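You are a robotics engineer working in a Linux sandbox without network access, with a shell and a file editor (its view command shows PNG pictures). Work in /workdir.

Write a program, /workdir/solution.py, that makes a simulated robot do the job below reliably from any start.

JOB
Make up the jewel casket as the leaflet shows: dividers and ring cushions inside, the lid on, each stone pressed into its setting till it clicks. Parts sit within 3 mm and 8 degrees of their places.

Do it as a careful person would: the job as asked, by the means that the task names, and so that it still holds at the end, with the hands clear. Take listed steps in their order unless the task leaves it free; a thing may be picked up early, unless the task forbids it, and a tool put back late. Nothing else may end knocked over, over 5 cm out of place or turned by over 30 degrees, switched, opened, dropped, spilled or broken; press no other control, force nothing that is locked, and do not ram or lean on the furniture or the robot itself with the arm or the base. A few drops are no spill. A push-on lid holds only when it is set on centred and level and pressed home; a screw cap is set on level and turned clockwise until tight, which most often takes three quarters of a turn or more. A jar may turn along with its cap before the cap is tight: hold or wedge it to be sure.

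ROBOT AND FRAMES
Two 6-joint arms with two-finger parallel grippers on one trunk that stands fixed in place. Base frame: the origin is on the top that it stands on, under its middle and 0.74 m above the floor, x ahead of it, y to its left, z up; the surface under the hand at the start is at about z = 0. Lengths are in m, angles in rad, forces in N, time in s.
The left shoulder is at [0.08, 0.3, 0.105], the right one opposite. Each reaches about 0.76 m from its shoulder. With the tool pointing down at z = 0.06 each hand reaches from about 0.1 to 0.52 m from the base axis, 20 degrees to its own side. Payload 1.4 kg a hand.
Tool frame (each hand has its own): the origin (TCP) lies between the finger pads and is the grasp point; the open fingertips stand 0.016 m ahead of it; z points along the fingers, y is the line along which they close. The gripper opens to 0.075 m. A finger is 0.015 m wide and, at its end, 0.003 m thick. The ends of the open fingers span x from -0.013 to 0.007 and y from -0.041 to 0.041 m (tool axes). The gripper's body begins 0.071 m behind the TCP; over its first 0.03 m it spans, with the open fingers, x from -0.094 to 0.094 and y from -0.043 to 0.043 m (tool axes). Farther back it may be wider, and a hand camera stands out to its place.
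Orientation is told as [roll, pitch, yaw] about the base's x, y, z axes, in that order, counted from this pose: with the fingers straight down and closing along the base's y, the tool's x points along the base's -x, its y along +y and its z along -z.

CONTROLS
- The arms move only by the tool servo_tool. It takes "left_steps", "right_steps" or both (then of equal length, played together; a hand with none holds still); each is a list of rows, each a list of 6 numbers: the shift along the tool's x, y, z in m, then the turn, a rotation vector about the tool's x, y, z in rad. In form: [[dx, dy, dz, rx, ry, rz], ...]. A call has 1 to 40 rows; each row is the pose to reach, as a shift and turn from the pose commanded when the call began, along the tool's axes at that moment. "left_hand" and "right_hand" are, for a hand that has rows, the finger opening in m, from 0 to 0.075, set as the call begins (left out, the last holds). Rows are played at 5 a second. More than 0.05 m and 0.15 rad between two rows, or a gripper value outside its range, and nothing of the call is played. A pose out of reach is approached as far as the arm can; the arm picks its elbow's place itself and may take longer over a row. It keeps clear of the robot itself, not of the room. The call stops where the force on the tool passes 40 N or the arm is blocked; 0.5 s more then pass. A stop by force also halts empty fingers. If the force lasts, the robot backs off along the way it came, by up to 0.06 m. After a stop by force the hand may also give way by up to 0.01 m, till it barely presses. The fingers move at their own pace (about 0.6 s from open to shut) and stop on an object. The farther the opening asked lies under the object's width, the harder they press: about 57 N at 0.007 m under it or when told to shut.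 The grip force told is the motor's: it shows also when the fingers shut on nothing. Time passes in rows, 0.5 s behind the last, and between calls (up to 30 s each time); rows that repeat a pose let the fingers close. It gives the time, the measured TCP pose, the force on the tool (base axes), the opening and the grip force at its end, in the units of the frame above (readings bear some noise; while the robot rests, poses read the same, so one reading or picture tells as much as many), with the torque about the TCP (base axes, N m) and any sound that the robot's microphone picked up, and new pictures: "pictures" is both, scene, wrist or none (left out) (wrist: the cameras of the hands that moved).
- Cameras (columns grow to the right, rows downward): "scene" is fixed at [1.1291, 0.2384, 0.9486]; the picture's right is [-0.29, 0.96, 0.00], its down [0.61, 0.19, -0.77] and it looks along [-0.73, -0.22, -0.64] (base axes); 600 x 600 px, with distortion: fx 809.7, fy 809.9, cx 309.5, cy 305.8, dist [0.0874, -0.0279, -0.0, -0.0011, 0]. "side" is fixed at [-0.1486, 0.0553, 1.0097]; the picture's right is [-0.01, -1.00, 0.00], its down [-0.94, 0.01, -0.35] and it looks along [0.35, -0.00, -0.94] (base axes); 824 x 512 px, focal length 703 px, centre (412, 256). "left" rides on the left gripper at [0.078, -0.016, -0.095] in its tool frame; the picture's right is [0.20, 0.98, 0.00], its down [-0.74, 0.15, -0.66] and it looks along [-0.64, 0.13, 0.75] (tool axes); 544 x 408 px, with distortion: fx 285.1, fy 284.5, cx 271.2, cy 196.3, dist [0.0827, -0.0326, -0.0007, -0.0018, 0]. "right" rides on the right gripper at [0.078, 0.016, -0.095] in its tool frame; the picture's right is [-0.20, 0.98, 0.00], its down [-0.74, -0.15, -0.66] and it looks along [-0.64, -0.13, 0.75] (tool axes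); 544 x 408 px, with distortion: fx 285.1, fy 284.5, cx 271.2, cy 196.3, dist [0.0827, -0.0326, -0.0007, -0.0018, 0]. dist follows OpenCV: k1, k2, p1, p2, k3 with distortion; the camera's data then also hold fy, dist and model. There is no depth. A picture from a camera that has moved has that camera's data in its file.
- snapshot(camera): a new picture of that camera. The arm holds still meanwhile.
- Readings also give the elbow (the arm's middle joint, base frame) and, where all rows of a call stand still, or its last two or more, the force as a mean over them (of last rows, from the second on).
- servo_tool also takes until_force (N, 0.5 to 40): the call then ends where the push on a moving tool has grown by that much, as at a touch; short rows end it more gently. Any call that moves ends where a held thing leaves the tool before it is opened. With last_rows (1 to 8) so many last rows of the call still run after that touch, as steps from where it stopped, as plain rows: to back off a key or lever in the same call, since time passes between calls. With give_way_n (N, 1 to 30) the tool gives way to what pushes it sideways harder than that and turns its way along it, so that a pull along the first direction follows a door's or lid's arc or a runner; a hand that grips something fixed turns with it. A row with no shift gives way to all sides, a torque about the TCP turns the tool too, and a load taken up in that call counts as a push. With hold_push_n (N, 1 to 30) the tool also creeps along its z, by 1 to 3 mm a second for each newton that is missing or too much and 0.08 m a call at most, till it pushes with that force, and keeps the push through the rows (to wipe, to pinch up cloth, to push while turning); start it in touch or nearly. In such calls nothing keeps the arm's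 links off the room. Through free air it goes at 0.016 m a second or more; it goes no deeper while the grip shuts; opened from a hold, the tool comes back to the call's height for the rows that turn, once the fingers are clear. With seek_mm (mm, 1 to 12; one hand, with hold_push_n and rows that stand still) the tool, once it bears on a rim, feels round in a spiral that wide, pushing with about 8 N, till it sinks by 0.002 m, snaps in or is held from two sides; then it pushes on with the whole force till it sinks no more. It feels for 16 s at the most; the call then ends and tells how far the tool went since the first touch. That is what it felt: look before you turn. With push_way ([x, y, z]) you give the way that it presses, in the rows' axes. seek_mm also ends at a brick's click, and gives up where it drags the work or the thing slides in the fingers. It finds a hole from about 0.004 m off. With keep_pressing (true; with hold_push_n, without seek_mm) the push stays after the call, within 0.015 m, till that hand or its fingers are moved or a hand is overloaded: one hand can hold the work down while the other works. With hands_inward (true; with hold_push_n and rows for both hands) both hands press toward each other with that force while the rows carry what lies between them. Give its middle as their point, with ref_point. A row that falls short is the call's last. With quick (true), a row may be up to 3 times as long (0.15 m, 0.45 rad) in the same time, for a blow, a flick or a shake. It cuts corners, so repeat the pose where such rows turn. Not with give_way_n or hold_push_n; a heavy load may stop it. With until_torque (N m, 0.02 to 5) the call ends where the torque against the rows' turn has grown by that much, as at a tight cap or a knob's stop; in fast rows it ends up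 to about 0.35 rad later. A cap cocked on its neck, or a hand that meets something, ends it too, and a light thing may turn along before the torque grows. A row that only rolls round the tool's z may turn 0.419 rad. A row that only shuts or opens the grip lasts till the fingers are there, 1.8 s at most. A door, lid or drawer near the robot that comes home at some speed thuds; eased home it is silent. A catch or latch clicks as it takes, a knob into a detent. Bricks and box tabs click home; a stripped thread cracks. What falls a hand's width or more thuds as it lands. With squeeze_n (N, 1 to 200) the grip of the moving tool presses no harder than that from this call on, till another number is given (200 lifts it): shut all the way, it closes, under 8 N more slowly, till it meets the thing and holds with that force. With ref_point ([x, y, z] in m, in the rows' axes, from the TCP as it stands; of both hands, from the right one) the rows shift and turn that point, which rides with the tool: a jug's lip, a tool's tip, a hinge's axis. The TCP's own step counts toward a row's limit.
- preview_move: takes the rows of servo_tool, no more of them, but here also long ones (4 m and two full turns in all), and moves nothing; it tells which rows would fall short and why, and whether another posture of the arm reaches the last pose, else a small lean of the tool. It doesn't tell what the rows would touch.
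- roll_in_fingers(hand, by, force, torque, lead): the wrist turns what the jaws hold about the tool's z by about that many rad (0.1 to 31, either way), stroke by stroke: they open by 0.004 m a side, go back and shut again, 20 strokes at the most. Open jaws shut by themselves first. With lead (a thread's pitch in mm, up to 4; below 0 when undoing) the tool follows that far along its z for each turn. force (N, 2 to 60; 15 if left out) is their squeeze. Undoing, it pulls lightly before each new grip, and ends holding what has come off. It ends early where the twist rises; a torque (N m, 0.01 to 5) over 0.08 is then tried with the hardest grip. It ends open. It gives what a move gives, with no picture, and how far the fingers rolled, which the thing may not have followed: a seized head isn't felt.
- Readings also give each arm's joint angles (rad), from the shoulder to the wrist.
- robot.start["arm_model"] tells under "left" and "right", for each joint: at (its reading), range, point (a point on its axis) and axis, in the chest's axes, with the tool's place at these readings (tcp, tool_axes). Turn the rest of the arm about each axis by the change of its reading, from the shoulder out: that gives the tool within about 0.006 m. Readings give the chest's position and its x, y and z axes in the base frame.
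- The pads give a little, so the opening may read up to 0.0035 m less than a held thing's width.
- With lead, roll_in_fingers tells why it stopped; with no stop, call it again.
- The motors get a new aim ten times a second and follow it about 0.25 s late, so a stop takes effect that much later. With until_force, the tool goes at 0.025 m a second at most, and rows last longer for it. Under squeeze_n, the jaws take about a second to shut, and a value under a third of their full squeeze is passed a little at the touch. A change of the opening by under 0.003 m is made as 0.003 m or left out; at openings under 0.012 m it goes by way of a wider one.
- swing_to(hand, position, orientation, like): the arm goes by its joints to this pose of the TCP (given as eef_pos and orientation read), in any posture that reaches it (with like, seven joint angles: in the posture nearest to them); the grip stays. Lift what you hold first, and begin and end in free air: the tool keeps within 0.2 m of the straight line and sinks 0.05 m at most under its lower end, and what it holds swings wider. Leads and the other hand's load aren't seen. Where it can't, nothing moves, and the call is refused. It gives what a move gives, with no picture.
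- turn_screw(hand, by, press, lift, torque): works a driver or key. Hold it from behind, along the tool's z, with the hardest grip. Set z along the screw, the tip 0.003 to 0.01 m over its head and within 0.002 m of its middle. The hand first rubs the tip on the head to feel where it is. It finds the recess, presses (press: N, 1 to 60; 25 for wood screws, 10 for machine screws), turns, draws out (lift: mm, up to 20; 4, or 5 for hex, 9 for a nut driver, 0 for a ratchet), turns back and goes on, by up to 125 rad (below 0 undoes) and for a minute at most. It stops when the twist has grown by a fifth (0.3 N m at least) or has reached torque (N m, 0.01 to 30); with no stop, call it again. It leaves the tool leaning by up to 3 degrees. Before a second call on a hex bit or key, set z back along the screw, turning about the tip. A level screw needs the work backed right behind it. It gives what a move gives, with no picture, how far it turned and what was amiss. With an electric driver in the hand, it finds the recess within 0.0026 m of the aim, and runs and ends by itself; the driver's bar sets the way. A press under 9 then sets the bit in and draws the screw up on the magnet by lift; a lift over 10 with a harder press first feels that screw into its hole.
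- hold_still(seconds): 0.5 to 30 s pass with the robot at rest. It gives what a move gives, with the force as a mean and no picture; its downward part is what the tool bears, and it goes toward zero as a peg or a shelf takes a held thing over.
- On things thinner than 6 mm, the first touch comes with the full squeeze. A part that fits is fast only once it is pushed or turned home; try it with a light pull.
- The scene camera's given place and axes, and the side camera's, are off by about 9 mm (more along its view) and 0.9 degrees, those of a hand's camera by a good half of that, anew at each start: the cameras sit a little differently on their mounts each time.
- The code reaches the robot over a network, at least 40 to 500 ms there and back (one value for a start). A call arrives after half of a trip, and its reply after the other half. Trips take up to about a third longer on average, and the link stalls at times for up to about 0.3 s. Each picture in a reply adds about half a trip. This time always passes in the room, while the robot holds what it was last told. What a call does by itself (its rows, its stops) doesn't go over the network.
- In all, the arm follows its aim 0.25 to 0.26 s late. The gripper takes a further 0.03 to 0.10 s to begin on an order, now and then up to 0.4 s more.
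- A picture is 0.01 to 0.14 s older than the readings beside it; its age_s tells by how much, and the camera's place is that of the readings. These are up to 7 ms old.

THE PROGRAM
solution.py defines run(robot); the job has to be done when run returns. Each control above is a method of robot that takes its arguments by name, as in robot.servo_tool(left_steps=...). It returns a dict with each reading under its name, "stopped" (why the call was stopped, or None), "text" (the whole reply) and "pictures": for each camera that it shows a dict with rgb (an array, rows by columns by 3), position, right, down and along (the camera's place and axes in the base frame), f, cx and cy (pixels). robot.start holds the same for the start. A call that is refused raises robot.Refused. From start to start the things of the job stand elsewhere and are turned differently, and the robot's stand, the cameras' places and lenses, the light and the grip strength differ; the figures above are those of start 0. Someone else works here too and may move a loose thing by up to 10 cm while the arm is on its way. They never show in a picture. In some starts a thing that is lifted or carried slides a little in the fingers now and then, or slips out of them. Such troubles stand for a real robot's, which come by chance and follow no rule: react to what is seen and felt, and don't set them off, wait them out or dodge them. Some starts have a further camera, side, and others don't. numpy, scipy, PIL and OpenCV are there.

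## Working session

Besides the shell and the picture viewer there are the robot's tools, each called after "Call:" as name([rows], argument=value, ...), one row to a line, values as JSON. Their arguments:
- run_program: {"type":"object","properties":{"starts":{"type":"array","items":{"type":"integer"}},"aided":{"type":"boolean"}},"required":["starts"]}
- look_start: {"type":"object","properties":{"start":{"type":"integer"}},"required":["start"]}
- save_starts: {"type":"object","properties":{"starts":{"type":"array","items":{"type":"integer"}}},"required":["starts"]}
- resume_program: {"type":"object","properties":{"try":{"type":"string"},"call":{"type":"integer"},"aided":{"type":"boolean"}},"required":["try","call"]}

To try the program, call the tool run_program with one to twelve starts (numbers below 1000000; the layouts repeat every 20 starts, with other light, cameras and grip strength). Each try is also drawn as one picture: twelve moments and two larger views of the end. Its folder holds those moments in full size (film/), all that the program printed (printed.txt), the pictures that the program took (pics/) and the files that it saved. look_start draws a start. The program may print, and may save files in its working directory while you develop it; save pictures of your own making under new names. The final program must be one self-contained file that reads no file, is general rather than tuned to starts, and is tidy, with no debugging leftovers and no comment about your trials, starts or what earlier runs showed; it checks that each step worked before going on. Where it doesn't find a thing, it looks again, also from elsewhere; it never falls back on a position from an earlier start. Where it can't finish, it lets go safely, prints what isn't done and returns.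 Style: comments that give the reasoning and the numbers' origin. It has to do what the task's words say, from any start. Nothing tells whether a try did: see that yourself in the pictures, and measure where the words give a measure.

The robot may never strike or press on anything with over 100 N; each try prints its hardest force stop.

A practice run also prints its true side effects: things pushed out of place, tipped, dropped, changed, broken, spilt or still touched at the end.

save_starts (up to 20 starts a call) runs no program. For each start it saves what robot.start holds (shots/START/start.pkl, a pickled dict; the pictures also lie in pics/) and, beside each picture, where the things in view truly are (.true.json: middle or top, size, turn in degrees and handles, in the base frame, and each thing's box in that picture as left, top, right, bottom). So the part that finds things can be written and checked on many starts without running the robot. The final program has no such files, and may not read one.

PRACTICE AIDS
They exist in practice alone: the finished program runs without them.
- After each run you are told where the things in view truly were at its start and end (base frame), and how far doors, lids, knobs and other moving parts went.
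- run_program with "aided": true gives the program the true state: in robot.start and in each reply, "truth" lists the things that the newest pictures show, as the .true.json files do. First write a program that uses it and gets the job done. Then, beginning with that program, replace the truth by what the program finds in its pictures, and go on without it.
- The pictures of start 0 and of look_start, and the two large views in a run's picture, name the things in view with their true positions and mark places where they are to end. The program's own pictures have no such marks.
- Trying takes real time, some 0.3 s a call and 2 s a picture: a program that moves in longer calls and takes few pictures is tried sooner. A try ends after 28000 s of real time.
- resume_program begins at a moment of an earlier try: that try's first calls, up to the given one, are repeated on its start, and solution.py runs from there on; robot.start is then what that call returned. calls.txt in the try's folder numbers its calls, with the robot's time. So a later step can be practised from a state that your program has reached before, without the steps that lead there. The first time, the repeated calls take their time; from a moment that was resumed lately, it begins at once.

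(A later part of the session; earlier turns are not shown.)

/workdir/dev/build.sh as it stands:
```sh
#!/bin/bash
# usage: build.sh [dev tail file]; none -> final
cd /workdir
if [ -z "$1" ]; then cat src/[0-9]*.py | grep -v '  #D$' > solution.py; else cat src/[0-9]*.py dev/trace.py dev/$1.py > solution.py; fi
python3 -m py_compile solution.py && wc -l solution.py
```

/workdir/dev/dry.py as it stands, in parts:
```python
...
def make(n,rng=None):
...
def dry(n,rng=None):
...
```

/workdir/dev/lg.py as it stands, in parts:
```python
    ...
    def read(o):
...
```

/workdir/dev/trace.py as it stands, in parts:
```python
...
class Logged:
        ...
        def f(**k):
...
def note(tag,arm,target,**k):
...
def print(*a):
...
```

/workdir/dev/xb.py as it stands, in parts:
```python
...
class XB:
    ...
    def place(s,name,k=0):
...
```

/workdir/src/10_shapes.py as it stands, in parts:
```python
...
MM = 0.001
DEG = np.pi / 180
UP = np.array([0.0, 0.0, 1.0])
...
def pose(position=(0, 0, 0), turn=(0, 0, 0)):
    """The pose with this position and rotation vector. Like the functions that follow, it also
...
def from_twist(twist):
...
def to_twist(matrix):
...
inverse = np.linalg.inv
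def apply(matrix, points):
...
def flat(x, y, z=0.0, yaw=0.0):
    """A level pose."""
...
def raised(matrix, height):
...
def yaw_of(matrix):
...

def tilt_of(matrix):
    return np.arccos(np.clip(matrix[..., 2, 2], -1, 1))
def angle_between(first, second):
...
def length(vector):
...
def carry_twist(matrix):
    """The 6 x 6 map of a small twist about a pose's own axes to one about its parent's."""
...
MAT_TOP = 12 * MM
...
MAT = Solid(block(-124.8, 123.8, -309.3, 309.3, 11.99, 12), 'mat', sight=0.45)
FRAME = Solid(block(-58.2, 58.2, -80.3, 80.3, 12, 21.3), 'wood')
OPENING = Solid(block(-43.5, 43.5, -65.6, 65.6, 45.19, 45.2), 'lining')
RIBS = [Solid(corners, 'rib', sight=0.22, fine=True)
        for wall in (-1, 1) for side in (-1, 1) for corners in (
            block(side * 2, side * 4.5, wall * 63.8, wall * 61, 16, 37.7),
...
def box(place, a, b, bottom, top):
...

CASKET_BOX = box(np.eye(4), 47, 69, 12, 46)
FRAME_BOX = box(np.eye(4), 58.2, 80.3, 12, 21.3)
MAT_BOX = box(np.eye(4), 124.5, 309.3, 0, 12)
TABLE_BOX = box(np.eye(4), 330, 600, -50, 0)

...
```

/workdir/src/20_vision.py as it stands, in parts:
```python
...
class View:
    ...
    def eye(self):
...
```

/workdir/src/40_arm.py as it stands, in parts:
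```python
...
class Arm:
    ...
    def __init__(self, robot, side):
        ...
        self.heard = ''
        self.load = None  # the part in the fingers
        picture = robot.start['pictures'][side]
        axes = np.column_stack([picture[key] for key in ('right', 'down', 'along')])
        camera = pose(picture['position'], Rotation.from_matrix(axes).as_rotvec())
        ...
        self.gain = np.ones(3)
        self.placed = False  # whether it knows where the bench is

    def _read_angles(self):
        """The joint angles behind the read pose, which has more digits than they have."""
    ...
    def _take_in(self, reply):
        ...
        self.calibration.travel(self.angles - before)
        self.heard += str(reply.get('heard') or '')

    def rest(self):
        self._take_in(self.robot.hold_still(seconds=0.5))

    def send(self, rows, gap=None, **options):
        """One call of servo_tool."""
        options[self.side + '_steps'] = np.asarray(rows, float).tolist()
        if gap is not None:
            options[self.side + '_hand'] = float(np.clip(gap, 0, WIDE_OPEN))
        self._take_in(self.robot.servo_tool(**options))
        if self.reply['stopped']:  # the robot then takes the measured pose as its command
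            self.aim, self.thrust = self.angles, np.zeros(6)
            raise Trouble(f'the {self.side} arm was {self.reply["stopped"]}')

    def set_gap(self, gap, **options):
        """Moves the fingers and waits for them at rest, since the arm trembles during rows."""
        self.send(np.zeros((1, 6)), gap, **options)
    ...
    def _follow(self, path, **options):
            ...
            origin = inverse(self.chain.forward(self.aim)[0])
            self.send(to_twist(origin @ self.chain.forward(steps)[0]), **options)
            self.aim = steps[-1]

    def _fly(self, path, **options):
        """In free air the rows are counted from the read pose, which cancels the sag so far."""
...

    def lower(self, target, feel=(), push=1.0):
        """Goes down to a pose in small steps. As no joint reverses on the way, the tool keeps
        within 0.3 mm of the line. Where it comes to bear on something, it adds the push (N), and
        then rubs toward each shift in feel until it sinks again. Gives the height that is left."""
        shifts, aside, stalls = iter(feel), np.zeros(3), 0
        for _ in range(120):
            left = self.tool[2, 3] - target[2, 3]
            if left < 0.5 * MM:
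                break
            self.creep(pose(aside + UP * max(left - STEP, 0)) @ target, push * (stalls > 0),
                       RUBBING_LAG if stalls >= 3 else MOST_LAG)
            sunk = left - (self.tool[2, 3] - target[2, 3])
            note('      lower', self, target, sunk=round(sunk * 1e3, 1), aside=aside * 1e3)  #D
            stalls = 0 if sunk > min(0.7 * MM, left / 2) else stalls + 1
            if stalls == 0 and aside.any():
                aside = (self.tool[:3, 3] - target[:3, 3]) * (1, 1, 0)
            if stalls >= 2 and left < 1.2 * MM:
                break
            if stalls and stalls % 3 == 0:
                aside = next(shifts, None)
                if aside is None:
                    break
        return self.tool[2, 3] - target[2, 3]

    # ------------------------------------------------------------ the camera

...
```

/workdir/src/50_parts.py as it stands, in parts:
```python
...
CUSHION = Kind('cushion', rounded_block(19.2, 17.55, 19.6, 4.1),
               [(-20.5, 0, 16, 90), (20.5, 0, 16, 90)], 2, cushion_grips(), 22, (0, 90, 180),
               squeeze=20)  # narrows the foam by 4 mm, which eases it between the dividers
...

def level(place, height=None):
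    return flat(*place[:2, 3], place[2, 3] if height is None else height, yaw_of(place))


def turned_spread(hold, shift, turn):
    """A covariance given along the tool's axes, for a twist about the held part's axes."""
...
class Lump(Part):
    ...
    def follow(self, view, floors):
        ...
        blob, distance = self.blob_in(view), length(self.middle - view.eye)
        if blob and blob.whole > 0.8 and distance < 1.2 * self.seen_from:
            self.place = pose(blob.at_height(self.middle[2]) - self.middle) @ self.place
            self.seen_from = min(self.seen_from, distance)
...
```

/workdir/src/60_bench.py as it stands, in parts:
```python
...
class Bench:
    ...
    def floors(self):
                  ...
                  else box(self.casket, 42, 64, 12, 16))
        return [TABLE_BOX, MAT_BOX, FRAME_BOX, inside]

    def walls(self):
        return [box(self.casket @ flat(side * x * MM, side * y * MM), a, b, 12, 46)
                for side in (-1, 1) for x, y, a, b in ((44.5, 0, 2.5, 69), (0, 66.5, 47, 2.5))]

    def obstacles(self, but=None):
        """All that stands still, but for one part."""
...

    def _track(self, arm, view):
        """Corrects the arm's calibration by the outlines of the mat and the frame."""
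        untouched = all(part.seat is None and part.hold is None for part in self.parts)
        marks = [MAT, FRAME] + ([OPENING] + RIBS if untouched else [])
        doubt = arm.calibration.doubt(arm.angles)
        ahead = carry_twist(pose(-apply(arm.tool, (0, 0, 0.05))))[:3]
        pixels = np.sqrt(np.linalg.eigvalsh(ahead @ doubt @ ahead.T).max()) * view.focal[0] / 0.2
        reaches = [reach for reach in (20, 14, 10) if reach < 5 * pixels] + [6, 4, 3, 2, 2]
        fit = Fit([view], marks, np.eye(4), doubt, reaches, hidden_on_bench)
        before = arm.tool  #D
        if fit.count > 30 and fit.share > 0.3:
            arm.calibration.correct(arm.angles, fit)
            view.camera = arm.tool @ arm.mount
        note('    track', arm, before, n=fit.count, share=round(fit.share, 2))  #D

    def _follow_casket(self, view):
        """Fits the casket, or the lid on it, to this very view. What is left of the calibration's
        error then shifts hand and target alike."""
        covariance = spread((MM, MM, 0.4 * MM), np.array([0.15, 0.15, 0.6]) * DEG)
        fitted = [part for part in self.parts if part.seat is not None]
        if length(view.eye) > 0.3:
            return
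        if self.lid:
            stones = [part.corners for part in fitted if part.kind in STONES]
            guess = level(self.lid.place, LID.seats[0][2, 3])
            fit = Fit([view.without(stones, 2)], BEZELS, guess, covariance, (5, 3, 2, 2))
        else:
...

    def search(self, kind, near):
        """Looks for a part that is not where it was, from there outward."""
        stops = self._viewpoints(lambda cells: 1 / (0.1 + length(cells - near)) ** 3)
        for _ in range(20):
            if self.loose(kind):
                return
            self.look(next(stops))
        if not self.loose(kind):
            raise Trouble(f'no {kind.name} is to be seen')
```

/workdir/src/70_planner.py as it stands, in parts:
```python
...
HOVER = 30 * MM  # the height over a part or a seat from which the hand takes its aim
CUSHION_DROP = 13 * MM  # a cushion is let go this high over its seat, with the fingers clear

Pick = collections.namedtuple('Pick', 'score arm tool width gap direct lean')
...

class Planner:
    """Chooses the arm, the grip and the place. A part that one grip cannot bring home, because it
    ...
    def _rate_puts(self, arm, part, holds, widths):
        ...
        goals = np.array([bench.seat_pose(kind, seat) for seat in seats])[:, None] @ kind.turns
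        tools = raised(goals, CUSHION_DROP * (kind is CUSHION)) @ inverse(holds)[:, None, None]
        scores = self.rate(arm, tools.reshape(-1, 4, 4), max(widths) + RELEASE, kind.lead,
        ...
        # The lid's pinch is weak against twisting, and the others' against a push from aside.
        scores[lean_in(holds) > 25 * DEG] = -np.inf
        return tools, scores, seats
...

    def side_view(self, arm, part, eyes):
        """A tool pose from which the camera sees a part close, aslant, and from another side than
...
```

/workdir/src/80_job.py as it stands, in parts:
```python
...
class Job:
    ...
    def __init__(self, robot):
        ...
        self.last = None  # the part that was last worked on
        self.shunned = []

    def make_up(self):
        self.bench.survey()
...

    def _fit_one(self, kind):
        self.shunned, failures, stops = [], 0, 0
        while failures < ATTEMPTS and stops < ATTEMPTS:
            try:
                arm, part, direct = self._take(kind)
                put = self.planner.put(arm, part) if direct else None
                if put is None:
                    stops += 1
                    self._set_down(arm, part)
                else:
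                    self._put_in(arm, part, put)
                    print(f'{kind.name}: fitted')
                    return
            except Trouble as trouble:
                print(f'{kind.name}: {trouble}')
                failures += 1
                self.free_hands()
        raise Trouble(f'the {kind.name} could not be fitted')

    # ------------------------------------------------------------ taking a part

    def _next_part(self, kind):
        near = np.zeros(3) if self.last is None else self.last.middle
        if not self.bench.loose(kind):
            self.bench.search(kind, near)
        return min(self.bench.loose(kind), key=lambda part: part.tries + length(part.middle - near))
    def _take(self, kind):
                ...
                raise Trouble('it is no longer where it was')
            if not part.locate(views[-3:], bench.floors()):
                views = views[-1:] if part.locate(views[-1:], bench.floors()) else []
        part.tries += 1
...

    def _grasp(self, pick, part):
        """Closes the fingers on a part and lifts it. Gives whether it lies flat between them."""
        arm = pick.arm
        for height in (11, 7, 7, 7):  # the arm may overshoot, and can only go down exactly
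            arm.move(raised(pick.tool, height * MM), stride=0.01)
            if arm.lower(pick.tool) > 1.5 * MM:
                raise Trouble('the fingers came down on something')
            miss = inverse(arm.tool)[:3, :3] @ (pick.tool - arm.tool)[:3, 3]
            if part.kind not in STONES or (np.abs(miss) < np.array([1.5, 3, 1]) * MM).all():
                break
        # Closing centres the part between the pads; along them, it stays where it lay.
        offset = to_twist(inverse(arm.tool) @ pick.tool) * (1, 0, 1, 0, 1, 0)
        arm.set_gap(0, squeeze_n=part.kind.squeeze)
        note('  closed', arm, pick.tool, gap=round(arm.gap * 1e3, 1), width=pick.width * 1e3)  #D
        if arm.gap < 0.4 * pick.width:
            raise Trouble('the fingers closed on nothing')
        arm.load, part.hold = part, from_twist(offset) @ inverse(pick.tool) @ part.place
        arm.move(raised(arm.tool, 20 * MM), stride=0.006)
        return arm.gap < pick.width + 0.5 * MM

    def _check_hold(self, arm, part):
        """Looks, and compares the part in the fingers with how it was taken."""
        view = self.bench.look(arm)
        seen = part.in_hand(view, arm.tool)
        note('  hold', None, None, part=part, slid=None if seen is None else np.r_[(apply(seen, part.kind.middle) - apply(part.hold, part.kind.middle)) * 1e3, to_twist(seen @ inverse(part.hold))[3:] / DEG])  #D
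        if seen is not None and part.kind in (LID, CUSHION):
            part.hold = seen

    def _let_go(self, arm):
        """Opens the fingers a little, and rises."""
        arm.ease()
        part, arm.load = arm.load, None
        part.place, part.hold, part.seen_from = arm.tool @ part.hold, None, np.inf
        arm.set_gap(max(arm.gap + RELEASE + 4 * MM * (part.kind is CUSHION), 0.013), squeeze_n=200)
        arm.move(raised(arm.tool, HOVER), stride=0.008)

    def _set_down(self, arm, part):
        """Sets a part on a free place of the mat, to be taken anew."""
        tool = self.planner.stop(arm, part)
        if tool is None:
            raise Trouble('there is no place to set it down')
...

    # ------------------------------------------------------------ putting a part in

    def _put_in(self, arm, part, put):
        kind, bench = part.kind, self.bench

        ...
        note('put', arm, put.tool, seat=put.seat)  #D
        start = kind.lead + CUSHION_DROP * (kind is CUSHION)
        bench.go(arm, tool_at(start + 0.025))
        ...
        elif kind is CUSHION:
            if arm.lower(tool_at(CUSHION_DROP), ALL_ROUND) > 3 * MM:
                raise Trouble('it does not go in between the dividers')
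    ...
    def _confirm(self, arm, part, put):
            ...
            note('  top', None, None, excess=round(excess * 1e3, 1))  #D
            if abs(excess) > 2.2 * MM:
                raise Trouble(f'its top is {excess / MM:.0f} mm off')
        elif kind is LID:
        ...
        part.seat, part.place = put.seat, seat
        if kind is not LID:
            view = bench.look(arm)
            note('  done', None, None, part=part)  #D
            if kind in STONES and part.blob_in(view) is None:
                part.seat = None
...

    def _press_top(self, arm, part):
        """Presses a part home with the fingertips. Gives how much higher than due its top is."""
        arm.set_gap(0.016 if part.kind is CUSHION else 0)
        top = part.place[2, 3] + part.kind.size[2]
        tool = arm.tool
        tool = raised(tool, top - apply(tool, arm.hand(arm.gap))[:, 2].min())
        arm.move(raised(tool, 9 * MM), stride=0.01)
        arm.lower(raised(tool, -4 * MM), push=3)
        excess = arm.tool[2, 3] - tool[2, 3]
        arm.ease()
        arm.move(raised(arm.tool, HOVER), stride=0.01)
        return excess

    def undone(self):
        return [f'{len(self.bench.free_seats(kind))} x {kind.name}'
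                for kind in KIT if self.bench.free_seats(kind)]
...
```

```bash
cd /workdir && grep -h "  top" runs/011*/trace.txt runs/012*/trace.txt | awk '{print $3}' | tr '\n' ' '; echo; grep -h " track " runs/011*/trace.txt runs/012_start[0-35]/trace.txt | sed 's/.*share=//' | sort -n | awk '{a[NR]=$1} END{print NR, a[1],a[int(NR*.01)],a[int(NR*.05)],a[int(NR*.2)],a[int(NR*.5)]}'; grep -h " track " runs/012_start4/trace.txt | sed 's/.*share=//' | tr '\n' ' '; echo; grep -h "!!" runs/01[12]*/trace.txt | cut -c6- | sort | uniq -c; grep -h "hold " runs/011*/trace.txt | sed 's/.*slid=//' | head -50 | tr -s ' ' | paste - - -
```

```text
excess=-1.6 excess=-1.5 excess=-1.2 excess=-1.1 excess=-1.3 excess=-1.2 excess=-0.7 excess=-0.7 excess=15.5 excess=-1.4 excess=-1.0 excess=-1.0 excess=-0.3 excess=-1.2 excess=-1.2 excess=-1.3 excess=14.1 excess=-1.8 excess=-1.1 excess=-0.7 excess=-8.6 excess=-0.8 excess=10.0 
653 0.39 0.65 0.68 0.83 0.93
0.93 0.96 0.84 0.78 1.0 0.88 0.99 0.88 0.91 0.63 0.47 0.44 0.77 0.43 0.81 0.83 0.92 0.63 0.89 0.45 0.43 0.83 0.9 0.93 0.67 0.95 0.45 0.44 0.92 
      8 !! stopped=None heard=snap
      1 !! stopped=stopped in row 9 (left hand): the held thing left the tool; the commanded pose is now the measured one heard=None
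[ 0.5 0.1 -0.4 0.1 0.2 -0.0]	[ 0.5 0.1 -0.5 0.1 0.1 -0.0]	[ 0.2 0.1 -1.0 0.2 0.7 0.0]
[ 0.1 0.1 -0.9 0.1 0.7 0.0]	[-0.1 0.1 0.0 -0.0 0.4 -0.0]	[ 0.4 0.0 -0.1 -0.0 0.1 0.0]
[ 0.4 0.0 -0.1 -0.0 0.1 0.0]	[-1.7 0.0 2.0 -5.4 -2.9 -5.7]	[-1.0 0.1 1.7 1.2 4.7 2.9]
[-0.8 -0.0 1.3 -5.0 -1.1 -8.1]	[-2.8 -0.1 1.5 -4.5 -2.3 -6.0]	[-0.8 -0.2 1.9 -3.2 0.9 -5.3]
[-1.3 0.0 1.2 2.4 1.9 2.7]	[-0.0 0.1 -0.0 1.1 -0.8 0.3]	[-0.0 0.0 -0.0 0.0 -0.0 0.0]
[ 1.6 -0.0 0.2 0.2 0.5 -0.0]	[ 0.1 -0.0 -0.0 0.1 -0.4 0.0]	[ 1.1 0.1 1.1 -0.1 -3.0 -0.0]
[ 0.2 -0.2 0.4 0.8 -1.3 0.0]	[-0.3 0.1 -0.3 -0.1 -0.8 -0.0]	[-0.4 0.1 -0.2 -0.3 -1.0 -0.0]
[ 0.8 -0.1 0.4 0.0 -0.7 0.0]	[ 0.3 0.1 1.0 -0.1 -1.0 -0.0]	[ 0.6 -0.1 0.5 0.1 -2.4 -0.0]
[ 0.4 -0.1 0.7 -0.1 -3.3 -0.0]	[-0.1 -0.1 -0.2 0.0 -0.4 -0.0]	[ 0.3 -0.0 -0.3 -0.0 0.2 -0.0]
[ 1.0 0.0 1.2 -0.1 -1.8 -0.0]	[ 0.5 -0.2 0.2 0.3 -1.4 0.0]	[ 0.5 -0.0 0.1 0.1 0.1 -0.0]
[0.6 0.0 0.3 0.3 0.4 0.0]	[-1.3 -0.0 -0.4 -0.2 -1.6 -0.0]	[-1.0 -0.0 -0.8 -0.1 -0.2 -0.0]
[-0.2 0.1 0.3 -0.3 -1.4 -0.0]	[-0.1 0.1 0.1 -0.3 -0.4 0.0]	[-0.2 -0.2 0.9 0.2 6.6 0.5]
[-0.0 -0.2 0.1 0.2 1.7 0.4]	[-0.9 -0.1 0.6 0.2 4.5 -0.1]	[ 0.1 -0.1 0.3 0.2 0.4 0.5]
[-0.1 -0.0 1.3 -0.0 4.8 0.0]	[ 0.7 0.1 2.4 -0.2 11.9 0.1]	[-0.8 -0.2 0.0 0.5 3.9 -0.5]
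[-1.4 -0.2 -0.9 0.7 1.2 -0.5]	[-0.1 0.1 0.2 -0.3 0.1 0.2]	[-0.9 0.2 -0.0 -0.4 3.7 0.3]
[ 0.2 0.1 0.4 -0.3 4.1 0.1]	[ 0.3 0.3 0.2 -0.4 2.4 0.1]	[-0.6 0.1 0.4 -0.3 2.4 0.3]
[-0.3 0.1 0.2 -0.0 2.7 0.0]	[ 0.1 -0.0 0.1 0.1 1.4 0.0]	
```

```bash
cd /workdir && python3 - <<'EOF'
import re
def sub(path, old, new, count=1):
    s=open(path).read()
    assert s.count(old)>=1, (path, old[:60])
    assert count!=1 or s.count(old)==1, ('multi', path, old[:60])
    open(path,'w').write(s.replace(old,new))
open('dev/ed.py','w').write('''def sub(path, old, new):
    path='/workdir/src/'+[f for f in __import__('os').listdir('/workdir/src') if f.startswith(str(path))][0] if not str(path).startswith('/') else path
    s=open(path).read()
    assert s.count(old)==1, (s.count(old), path, old[:70])
    open(path,'w').write(s.replace(old,new))
def between(path, start, end, new):
    """replace from start marker up to (not including) end marker"""
    path='/workdir/src/'+[f for f in __import__('os').listdir('/workdir/src') if f.startswith(str(path))][0] if not str(path).startswith('/') else path
    s=open(path).read()
    assert s.count(start)==1, (s.count(start), start)
    a=s.index(start); b=s.index(end,a+len(start)) if end else len(s)
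    open(path,'w').write(s[:a]+new+s[b:])
''')
EOF
cd /workdir && python3 - <<'EOF'
import sys; sys.path.insert(0,'dev')
from ed import *
# ---- shapes
sub(10,"""FRAME_BOX = box(np.eye(4), 58.2, 80.3, 12, 21.3)
""","""FRAME_BOX = box(np.eye(4), 58.2, 80.3, 12, 21.3)
FRAME_BARS = four_walls(np.eye(4), 58.2, 80.3, 11.2, 21.3)
""")
sub(10,"""CASKET_BOX = box(""","""def four_walls(place, a, b, thickness, top):
    \"\"\"A hollow box that stands on the mat, with its outer half sizes in mm.\"\"\"
    half = thickness / 2
    return [box(place @ flat(side * x * MM, side * y * MM), u, v, 12, top)
            for side in (-1, 1) for x, y, u, v in ((a - half, 0, half, b), (0, b - half, a, half))]


CASKET_BOX = box(""")
sub(60,"return [TABLE_BOX, MAT_BOX, FRAME_BOX, inside]","return [TABLE_BOX, MAT_BOX, inside] + FRAME_BARS")
between(60,"    def walls(self):","    def obstacles(","""    def walls(self):
        return four_walls(self.casket, 47, 69, 5, 46)

""")
# ---- arm
sub(40,"""        self.placed = False  # whether it knows where the bench is
""","""        self.placed = False  # whether it knows where the bench is
        self._calibrate_mount(View(picture, self.gain))
""")
sub(40,"""        self.load = None  # the part in the fingers
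""","""        self.load = None  # the part in the fingers
        self.load_gap = 0.0  # the opening at which they closed on it
""")
sub(40,"""        self.heard += str(reply.get('heard') or '')
""","""        self.heard += str(reply.get('heard') or '')
        if reply['stopped']:  # the robot then takes the measured pose as its command
            self.aim, self.thrust = self.angles, np.zeros(6)
        if self.load is not None and (self.gap < self.load_gap / 2
                                      or 'left the tool' in str(reply['stopped'])):
            part = self.unload()
            part.place = level(part.place, MAT_TOP)  # the search for it begins straight below
            raise Trouble('it slipped out of the fingers')
        if reply['stopped']:
            raise Trouble(f'the {self.side} arm was {reply["stopped"]}')

    def unload(self):
        \"\"\"Notes that the fingers no longer hold their part, and gives it.\"\"\"
        part, self.load = self.load, None
        part.place, part.hold, part.seen_from = self.tool @ part.hold, None, np.inf
        return part
""")
sub(40,"""        if self.reply['stopped']:  # the robot then takes the measured pose as its command
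            self.aim, self.thrust = self.angles, np.zeros(6)
            raise Trouble(f'the {self.side} arm was {self.reply["stopped"]}')

    def set_gap""","""
    def set_gap""")
sub(40,"""            self.send(to_twist(origin @ self.chain.forward(steps)[0]), **options)
            self.aim = steps[-1]
""","""            self.aim = steps[-1]
            self.send(to_twist(origin @ self.chain.forward(steps)[0]), **options)
""")
between(40,"    def lower(self","    # ------------------------------------------------------------ the camera",'''    def lower(self, target, feel=(), push=1.0):
        """Goes down to a pose in small steps. As no joint reverses on the way, the tool keeps
        within 0.3 mm of the line. Where it comes to bear on something, it adds the push (N), and
        then rubs toward each shift in feel until it sinks again. Gives the height that is left."""
        shifts, aside, stalls = iter(feel), np.zeros(3), 0
        left = lowest = self.tool[2, 3] - target[2, 3]
        for _ in range(150):
            if left < 0.5 * MM or (stalls >= 2 and left < 1.2 * MM):
                break
            if stalls > 1 and stalls % 3 == 1:
                aside = next(shifts, None)
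                if aside is None:
                    break
            step = np.clip(0.6 * left, MM, STEP)  # a joint that sticks jumps by two steps later
            self.creep(pose(aside + UP * max(left - step, 0)) @ target, push * (stalls >= 2),
                       RUBBING_LAG if stalls >= 4 else MOST_LAG)
            left = self.tool[2, 3] - target[2, 3]
            note('      lower', self, target, sunk=round((lowest - left) * 1e3, 1), aside=aside * 1e3)  #D
            stalls = 0 if lowest - left > step / 4 else stalls + 1
            lowest = min(lowest, left)
            if stalls == 0 and aside.any():
                aside = (self.tool[:3, 3] - target[:3, 3]) * (1, 1, 0)
        return left

''')
# level() is needed by the arm too
sub(50,'''def level(place, height=None):
    return flat(*place[:2, 3], place[2, 3] if height is None else height, yaw_of(place))


''','')
sub(10,'''def tilt_of(''','''def level(place, height):
    return flat(*place[:2, 3], height, yaw_of(place))


def tilt_of(''')
# ---- tracking fallback
between(60,"    def _track(self","    def _follow_casket",'''    def _track(self, arm, view):
        """Corrects the arm's calibration by the outlines of the mat and the frame. Two thirds of
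        them usually match; if fewer do, the calibration may be worse than it believes."""
        untouched = all(part.seat is None and part.hold is None for part in self.parts)
        marks = [MAT, FRAME] + ([OPENING] + RIBS if untouched else [])
        ahead = carry_twist(pose(-apply(arm.tool, (0, 0, 0.05))))[:3]

        def fit_within(doubt):
            pixels = np.sqrt(np.linalg.eigvalsh(ahead @ doubt @ ahead.T).max()) * view.focal[0] / 0.2
            reaches = [reach for reach in (20, 14, 10) if reach < 5 * pixels] + [6, 4, 3, 2, 2]
            return Fit([view], marks, np.eye(4), doubt, reaches, hidden_on_bench)

        fit = fit_within(arm.calibration.doubt(arm.angles))
        if fit.share < 0.6:
            wider = fit_within(arm.calibration.doubt(arm.angles) * 30)
            note('    wider', None, None, share=round(fit.share, 2), wider=round(wider.share, 2))  #D
            if wider.share > fit.share + 0.2:
                fit = wider
                arm.calibration.covariance *= 30
        before = arm.tool  #D
        if fit.count > 30 and fit.share > 0.3:
            arm.calibration.correct(arm.angles, fit)
            view.camera = arm.tool @ arm.mount
        note('    track', arm, before, n=fit.count, share=round(fit.share, 2))  #D

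''')
EOF
```

```text
(no output)
```

```bash
cd /workdir && python3 - <<'EOF'
import sys; sys.path.insert(0,'dev')
from ed import *
# ---- planner
sub(70,"""CUSHION_DROP = 13 * MM  # a cushion is let go this high over its seat, with the fingers clear
""","")
sub(70,'''class Planner:''','''def release_height(kind, hold):
    """How high over its seat a part is let go. The fingers find no room beside a cushion, so
    they stay 2 mm over the dividers, and it falls the rest of the way."""
    tips = apply(inverse(hold), [(7 * MM, 0, FINGERTIP), (-5 * MM, 0, FINGERTIP)])[..., 2].min(-1)
    return (LONG_DIVIDER.size[2] + 2 * MM - tips) * (kind is CUSHION)


class Planner:''')
sub(70,"tools = raised(goals, CUSHION_DROP * (kind is CUSHION)) @ inverse(holds)[:, None, None]",
"holds = holds[:, None, None]\n        tools = raised(goals @ inverse(holds), release_height(kind, holds))")
sub(70,"scores[lean_in(holds) > 25 * DEG] = -np.inf","scores[lean_in(holds[:, 0, 0]) > 25 * DEG] = -np.inf")
sub(70,'''    def side_view(self''','''    def touch(self, arm, part, gap):
        """The tool pose that sets the fingertips on the middle of a seated part's top. On a divider
        they stand crosswise, since they would slide off its edge otherwise."""
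        top = apply(part.place, UP * part.kind.size[2])
        beside = part.place[:3, 0] * (0 if part.kind is CUSHION else 11 * MM)  # of the crossing
        tools = np.array([tool_pose(top + beside * side, yaw, pitch) for side in (-1, 1)
                          for yaw in np.arange(0, 360, 15) * DEG
                          for pitch in np.array([-12, -6, 0, 6, 12]) * DEG])
        tips = apply(tools, arm.hand(gap))
        tools = pose(tools[:, :3, 3] - apply(tools, (0, 0, FINGERTIP))) @ tools
        tools = raised(tools, top[2] - apply(tools, arm.hand(gap))[..., 2].min(1))
        others = [thing for thing in self.bench.obstacles(part) if thing.top > top[2] + 4 * MM]
        scores = self.rate(arm, tools, gap, 12 * MM, others) - angle_between(arm.tool, tools) / 4
        scores += np.minimum(np.abs(tools[:, :3, 1] @ part.place[:3, 0]), 0.75) * 2 * (part.kind is not CUSHION)
        scores -= length(tools[:, :3, 3] - arm.tool[:3, 3]) * 5
        if not np.isfinite(scores.max()):
            raise Trouble('the fingers cannot get at its top')
        return tools[scores.argmax()]

    def side_view(self''')
sub(70,"        tips = apply(tools, arm.hand(gap))\n","")
# ---- parts
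sub(50,"[(-20.5, 0, 16, 90), (20.5, 0, 16, 90)]","[(-20.2, 0, 16, 90), (20.2, 0, 16, 90)]")
sub(50,"""        if blob and blob.whole > 0.8 and distance < 1.2 * self.seen_from:
""","""        if (blob and blob.whole > 0.8 and distance < 1.2 * self.seen_from
                and blob.radius * distance < 1.35 * self.kind.radius):  # else two have merged
""")
# ---- bench
sub(60,'''    def _track(self''','''    def alone(self, part, view):
        """The view without the part's twins, whose patches of colour might merge with its own."""
        return view.without([other.corners for other in self.parts
                             if other.kind is part.kind and other is not part], 2)

    def locate(self, part, views):
        return part.locate([self.alone(part, view) for view in views], self.floors())

    def _track(self''')
between(60,"    def search(self",None,'''    def search(self, kind, near):
        """Looks for a part that is not where it was, from there outward. With others of its kind
        at hand, the search is only to learn whether it lies in their way, and ends sooner."""
        stops = self._viewpoints(lambda cells: 1 / (0.1 + length(cells - near)) ** 3)
        for count in range(20):
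            if not self.missing(kind) or (self.loose(kind) and count >= 5):
                break
            self.look(next(stops))
        if not self.loose(kind):
            raise Trouble(f'no {kind.name} is to be seen')
''')
# ---- job
between(80,"    def _fit_one(self","    # ------------------------------------------------------------ taking",'''    def _fit_one(self, kind):
        self.shunned, failures, stops = [], 0, 0
        while failures < ATTEMPTS and stops < ATTEMPTS:
            try:
                if failures:
                    self.free_hands()
                arm, part, direct = self._take(kind)
                if direct and self._bring_home(arm, part):
                    print(f'{kind.name}: fitted')
                    return
                stops += 1
                self._set_down(arm, part)
            except Trouble as trouble:
                print(f'{kind.name}: {trouble}')
                failures += 1
        raise Trouble(f'the {kind.name} could not be fitted')

''')
sub(80,"""        if not self.bench.loose(kind):
            self.bench.search(kind, near)""","""        if self.bench.missing(kind):
            self.bench.search(kind, near)""")
sub(80,"""            if not part.locate(views[-3:], bench.floors()):
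                views = views[-1:] if part.locate(views[-1:], bench.floors()) else []""","""            if not bench.locate(part, views[-3:]):
                views = views[-1:] if bench.locate(part, views[-1:]) else []""")
between(80,"    def _grasp(self","    # ------------------------------------------------------------ putting",'''    def _grasp(self, pick, part):
        """Closes the fingers on a part and lifts it. Gives whether it lies flat between them."""
        arm = pick.arm
        tolerance = np.array([1.5, 3, 1] if part.kind in STONES else [2.5, 4, 1.5]) * MM
        for height in (11, 7, 7, 7):  # the arm may overshoot, and can only go down exactly
            arm.move(raised(pick.tool, height * MM), stride=0.01)
            if arm.lower(pick.tool) > 1.5 * MM:
                raise Trouble('the fingers came down on something')
            if (np.abs(apply(inverse(arm.tool), pick.tool[:3, 3])) < tolerance).all():
                break
        # Closing centres the part between the pads; along them, it stays where it lay.
        offset = to_twist(inverse(arm.tool) @ pick.tool) * (1, 0, 1, 0, 1, 0)
        arm.set_gap(0, squeeze_n=part.kind.squeeze)
        note('  closed', arm, pick.tool, gap=round(arm.gap * 1e3, 1), width=pick.width * 1e3)  #D
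        if arm.gap < 0.4 * pick.width:
            raise Trouble('the fingers closed on nothing')
        arm.load, arm.load_gap = part, arm.gap
        part.hold = from_twist(offset) @ inverse(pick.tool) @ part.place
        self.source = arm.tool
        self._check_hold(arm, part)  #D
        arm.move(raised(arm.tool, 20 * MM), stride=0.006)
        return arm.gap < pick.width + 0.5 * MM

    def _check_hold(self, arm, part):
        """Looks, and compares the part in the fingers with how it was taken."""
        view = self.bench.look(arm)
        seen = part.in_hand(self.bench.alone(part, view), arm.tool)
        note('  hold', None, None, part=part, slid=None if seen is None else np.r_[(apply(seen, part.kind.middle) - apply(part.hold, part.kind.middle)) * 1e3, to_twist(seen @ inverse(part.hold))[3:] / DEG], gap=round(arm.gap * 1e3, 1))  #D
        if seen is not None and part.kind is LID:
            part.hold = seen

    def _let_go(self, arm):
        """Opens the fingers a little, and rises."""
        arm.ease()
        part = arm.unload()
        arm.set_gap(max(arm.gap + RELEASE + 4 * MM * (part.kind is CUSHION), 0.013), squeeze_n=200)
        arm.move(raised(arm.tool, HOVER), stride=0.008)

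    def _set_down(self, arm, part):
        """Sets a part on a free place of the mat, to be taken anew; failing that, where it was."""
        for _ in range(3):
            tool = self.planner.stop(arm, part)
            on_mat = tool is not None
            tool = tool if on_mat else self.source
            note('set down', arm, tool, tilt=round(tilt_of(tool @ part.hold) / DEG), on_mat=on_mat)  #D
            self.bench.go(arm, raised(tool, HOVER))
            self._check_hold(arm, part)
            others = [thing for other in self.bench.parts if other is not part for thing in other.obstacles()]
            if clearance(tool @ part.hold, part.kind.corners, others) > 2 * MM:
                break
        if on_mat:
            tool = raised(tool, MAT_TOP - apply(tool @ part.hold, part.kind.corners)[:, 2].min())
        arm.move(raised(tool, 9 * MM), stride=0.01)
        arm.lower(raised(tool, -MM))
        self._let_go(arm)
        if on_mat and tilt_of(part.place) < 40 * DEG:
            part.place = level(part.place, MAT_TOP)
        self.shunned = []
        self.bench.look(arm)

    def free_hands(self):
        """After trouble: gets rid of what is held without dropping it, and rises."""
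        for arm in sorted(self.bench.arms, key=lambda arm: arm.load is None):
            arm.ease()
            if arm.load is not None:
                arm.rise()
                self._set_down(arm, arm.load)
            if arm.gap < 0.013:
                arm.set_gap(0.013, squeeze_n=200)
            arm.rise()

''')
sub(80,"""        self.shunned = []

    def make_up""","""        self.source = None  # the tool's pose when it was taken
        self.shunned = []

    def make_up""")
sub(80,'''    def _put_in(self, arm, part, put):
''','''    def _bring_home(self, arm, part):
        """Puts the held part into a seat, unless it needs another grip. Gives whether it did.
        A divider is tried more often, since it stands poorly outside its clips."""
        for _ in range(5 if part.kind in DIVIDERS else 2):
            put = self.planner.put(arm, part)
            if put is None:
                break
            try:
                self._put_in(arm, part, put)
                return True
            except Trouble as trouble:
                if arm.load is None:
                    raise
                print(f'{part.kind.name}: {trouble}')
                arm.ease()
                arm.rise()
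        return False

    def _put_in(self, arm, part, put):
''')
sub(80,"start = kind.lead + CUSHION_DROP * (kind is CUSHION)","drop = release_height(kind, part.hold)\n        start = kind.lead + drop")
sub(80,"arm.lower(tool_at(CUSHION_DROP), ALL_ROUND)","arm.lower(tool_at(drop), ALL_ROUND)")
sub(80,"""            if abs(excess) > 2.2 * MM:
                raise""","""            if not -4 * MM < excess < 1.5 * MM:  # the arm's flex makes it read about 1 mm low
                raise""")
between(80,"    def _press_top(self","    def undone",'''    def _press_top(self, arm, part):
        """Presses a part home with the fingertips. Gives how much higher than due its top is."""
        gap = 0.016 if part.kind is CUSHION else 0.0
        tool = self.planner.touch(arm, part, gap)
        arm.move(raised(tool, HOVER), stride=0.01, gap=gap)
        self.bench.look(arm)
        arm.move(raised(tool, 9 * MM), stride=0.01)
        arm.lower(raised(tool, -5 * MM), push=3)
        excess = arm.tool[2, 3] - tool[2, 3]
        note('  touch', arm, tool, across=round(abs(tool[:3, 1] @ part.place[:3, 0]), 2))  #D
        arm.ease()
        arm.move(raised(arm.tool, HOVER), stride=0.01)
        return excess

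''')
sub(80,"""        if kind is not LID:
            view = bench.look(arm)
            note('  done', None, None, part=part)  #D
            if kind in STONES and part.blob_in(view) is None:""","""        if kind in STONES:
            view = bench.look(arm)
            note('  done', None, None, part=part)  #D
            if part.blob_in(view) is None:""")
EOF
bash dev/build.sh full; sed -n 1,60p dev/dry.py
```

```text
2340 solution.py
# planner dry run on all layouts, from the true places
exec(open('/workdir/dev/common.py').read())
import json,time
def layout(n):
    st=pickle.load(open(f'/workdir/shots/{n}/start.pkl','rb')); T=[]
    for f in sorted(glob.glob(f'/workdir/shots/{n}/pics/*.true.json')):
        d=json.load(open(f)); d=d if isinstance(d,list) else d.get('things',d)
        for t in d:
            if not any(t['name']==u['name'] and t['centre']==u['centre'] for u in T): T.append(t)
    return st,T
class R: pass
def make(n,rng=None):
    st,T=layout(n); r=R(); r.start=st; B=Bench(r)
    o=np.array([t for t in T if 'long' in t['name']][0]['centre'])+[.085,-.2,-.023]
    for a in B.arms:
        a.calibration.base=pose(-o); a.placed=True
        if rng: a.calibration.state[6:12]=rng.normal(size=6)*np.array([.6,.9,.9,2.5,2,2.2])*DEG
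    lf=[t for t in T if 'leaflet' in t['name']]
    B.leaflet=flat(lf[0]['centre'][0]-o[0]-.093,lf[0]['centre'][1]-o[1],0,(lf[0]['yaw']+90)*DEG) if lf else flat(.155,0)
    for t in T:
        k=[k for k in KIT if k.name in t['name']]
        if not k: continue
        k=k[0]; c=np.array(t['centre'])-o; ti=t['tilt']*DEG; R0=flat(0,0,0,t['yaw']*DEG)
        if k in(CUSHION,LID) and ti>0:
            e=np.abs(c[:2])-MAT_HALF; d=np.eye(3)[e.argmax()]*np.sign(c[e.argmax()]); R0=pose(turn=np.cross(UP,d)*ti)@R0
        elif ti>0: R0=R0@pose(turn=(ti,0,0))
        P=pose(c)@R0@pose(-k.middle)
        if k.round and ti>0: P=P@flat(0,0,0,np.arctan2(P[2,1],P[2,0]))
        B._add((Panel if k.marks else Lump)(k,P))
    return B
def dry(n,rng=None):
    B=make(n,rng); P=Planner(B); out=[]; t0=time.time()
    for kind in KIT:
        for _ in range(len(B.loose(kind))):
            part=B.loose(kind)[0]; s=kind.name[:2]+':'
            for hop in range(5):
                pr=P.prospects(part); pk=P.pick(part,pr)
                if pk is None: s+='NOPICK'; break
                a=pk.arm; sv=P.side_view(a,part,[apply(raised(pk.tool,HOVER),a.mount[:3,3])])
                s+='%s%d%s(%.1f)'%(a.side[0],round(pk.lean/DEG),'' if sv is not None else '!sv',pk.score-3*pk.direct)
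                part.hold=inverse(pk.tool)@part.place; a.reply=dict(a.reply); a.reply[a.side+'_finger_gap']=2*np.abs(apply(part.hold,kind.corners)[:,1]).max()-.0012 if kind is not LID else .0196
                pt=P.put(a,part) if pk.direct else None
                if pt: part.seat=pt.seat; part.place=B.seat_pose(kind,pt.seat); part.hold=None; break
                if kind in DIVIDERS: s+='NOPUT'; break
                tl=P.stop(a,part)
                if tl is None: s+='NOSTOP'; break
                Q=tl@part.hold; part.hold=None; s+='>t%d>'%(tilt_of(Q)/DEG); m=apply(Q,kind.middle)
                if tilt_of(Q)<40*DEG: part.place=flat(m[0],m[1],MAT_TOP,yaw_of(Q))
                else:
                    ax=unit(np.cross(UP,Q[:3,2])); part.place=pose((m[0],m[1],MAT_TOP+kind.size[1]))@pose(turn=ax*(np.pi/2-tilt_of(Q)))@pose(-m)@Q
            if part.seat is None: part.hold=None; part.seat=B.free_seats(kind)[0]; part.place=B.seat_pose(kind,part.seat); s+='FAIL'
            if kind is LID: B.lid=part
            out.append(s)
    print(n,' '.join(o for o in out if 'ALL' in os.environ or not(o.count('(')==1 and o[4]=='0' and float(o[o.index('(')+1:o.index(')')])>.6)),'%.0fs'%(time.time()-t0),flush=True)
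if __name__=='__main__':
    for n in (map(int,sys.argv[1:]) if len(sys.argv)>1 else range(20)): dry(n)
```

```bash
cd /workdir && cat > tmp/t1.py <<'EOF'
import sys; sys.path.insert(0,'/workdir/dev'); sys.argv=sys.argv[:1]
exec(open('/workdir/dev/dry.py').read().split("if __name__")[0])
for n in (1,5):
    t=time.time(); B=make(n); print('init',time.time()-t,[a.mount_views for a in B.arms]); P=Planner(B)
    for kind in KIT[:3]:
        for part in B.loose(kind):
            pk=P.pick(part,P.prospects(part)); a=pk.arm; part.hold=inverse(pk.tool)@part.place; a.reply=dict(a.reply); a.reply[a.side+'_finger_gap']=.034 if kind is CUSHION else .002
            pt=P.put(a,part)
            if pt is None: print('noput'); part.hold=None; continue
            a.angles=a.posture(raised(pt.tool,.03)); print(kind.name,a.side,'drop',release_height(kind,part.hold)); part.hold=None
            part.seat=pt.seat; part.place=B.seat_pose(kind,pt.seat); t=time.time()
            T=P.touch(a,part,.016*(kind is CUSHION)); print('   ',T[:3,3]*1e3,angle_between(T,a.tool)/DEG,abs(T[:3,1]@part.place[:3,0]),time.time()-t)
dry(2)
EOF
python3 tmp/t1.py
```

```text
init 1.1056218147277832 [[0.08], [0.08]]
long divider right drop 0.0
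    [ -1.313 -11.758  53.142] 60.272744403121436 0.8660254037844385 0.030919551849365234
short divider left drop 0.0
    [-10.22  -19.088  53.618] 75.8148663733814 0.9659258262890683 0.04641842842102051
short divider right drop 0.0
    [10.242 20.687 53.142] 60.00000164167236 0.8660254037844385 0.029891014099121094
cushion left drop 0.01445538183572432
    [-23.215   0.     51.218] 0.015225900375682184 0.9999999999999999 0.060901641845703125
cushion left drop 0.015163118960624639
    [17.185  0.    51.218] 5.99131446641222 0.9999999999999999 0.08525323867797852
init 1.5649516582489014 [[0.07], [0.07]]
long divider right drop 0.0
    [ -1.313 -11.758  53.142] 60.272701323017195 0.8660254037844385 0.04593348503112793
short divider left drop 0.0
    [-10.242  23.313  53.142] 60.271672435131926 0.8660254037844382 0.05720877647399902
short divider right drop 0.0
    [ 10.242 -23.313  53.142] 60.2727297868766 0.8660254037844385 0.05633735656738281
cushion left drop 0.012999999999999979
    [-18.736   0.392  50.742] 16.148005060856665 0.965925826289068 0.03858780860900879
cushion left drop 0.014545084971874735
    [17.288 -0.78  50.719] 16.148062974796687 0.9659258262890681 0.0443727970123291
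2 sh:l0(0.4) sh:l0(0.4) cu:l36(0.4)>t0>l0(0.9) tu:r48(-0.0)>t9>r0(1.0) tu:r6(0.1) ca:l0(0.5) ca:r0(0.4) 14s
```

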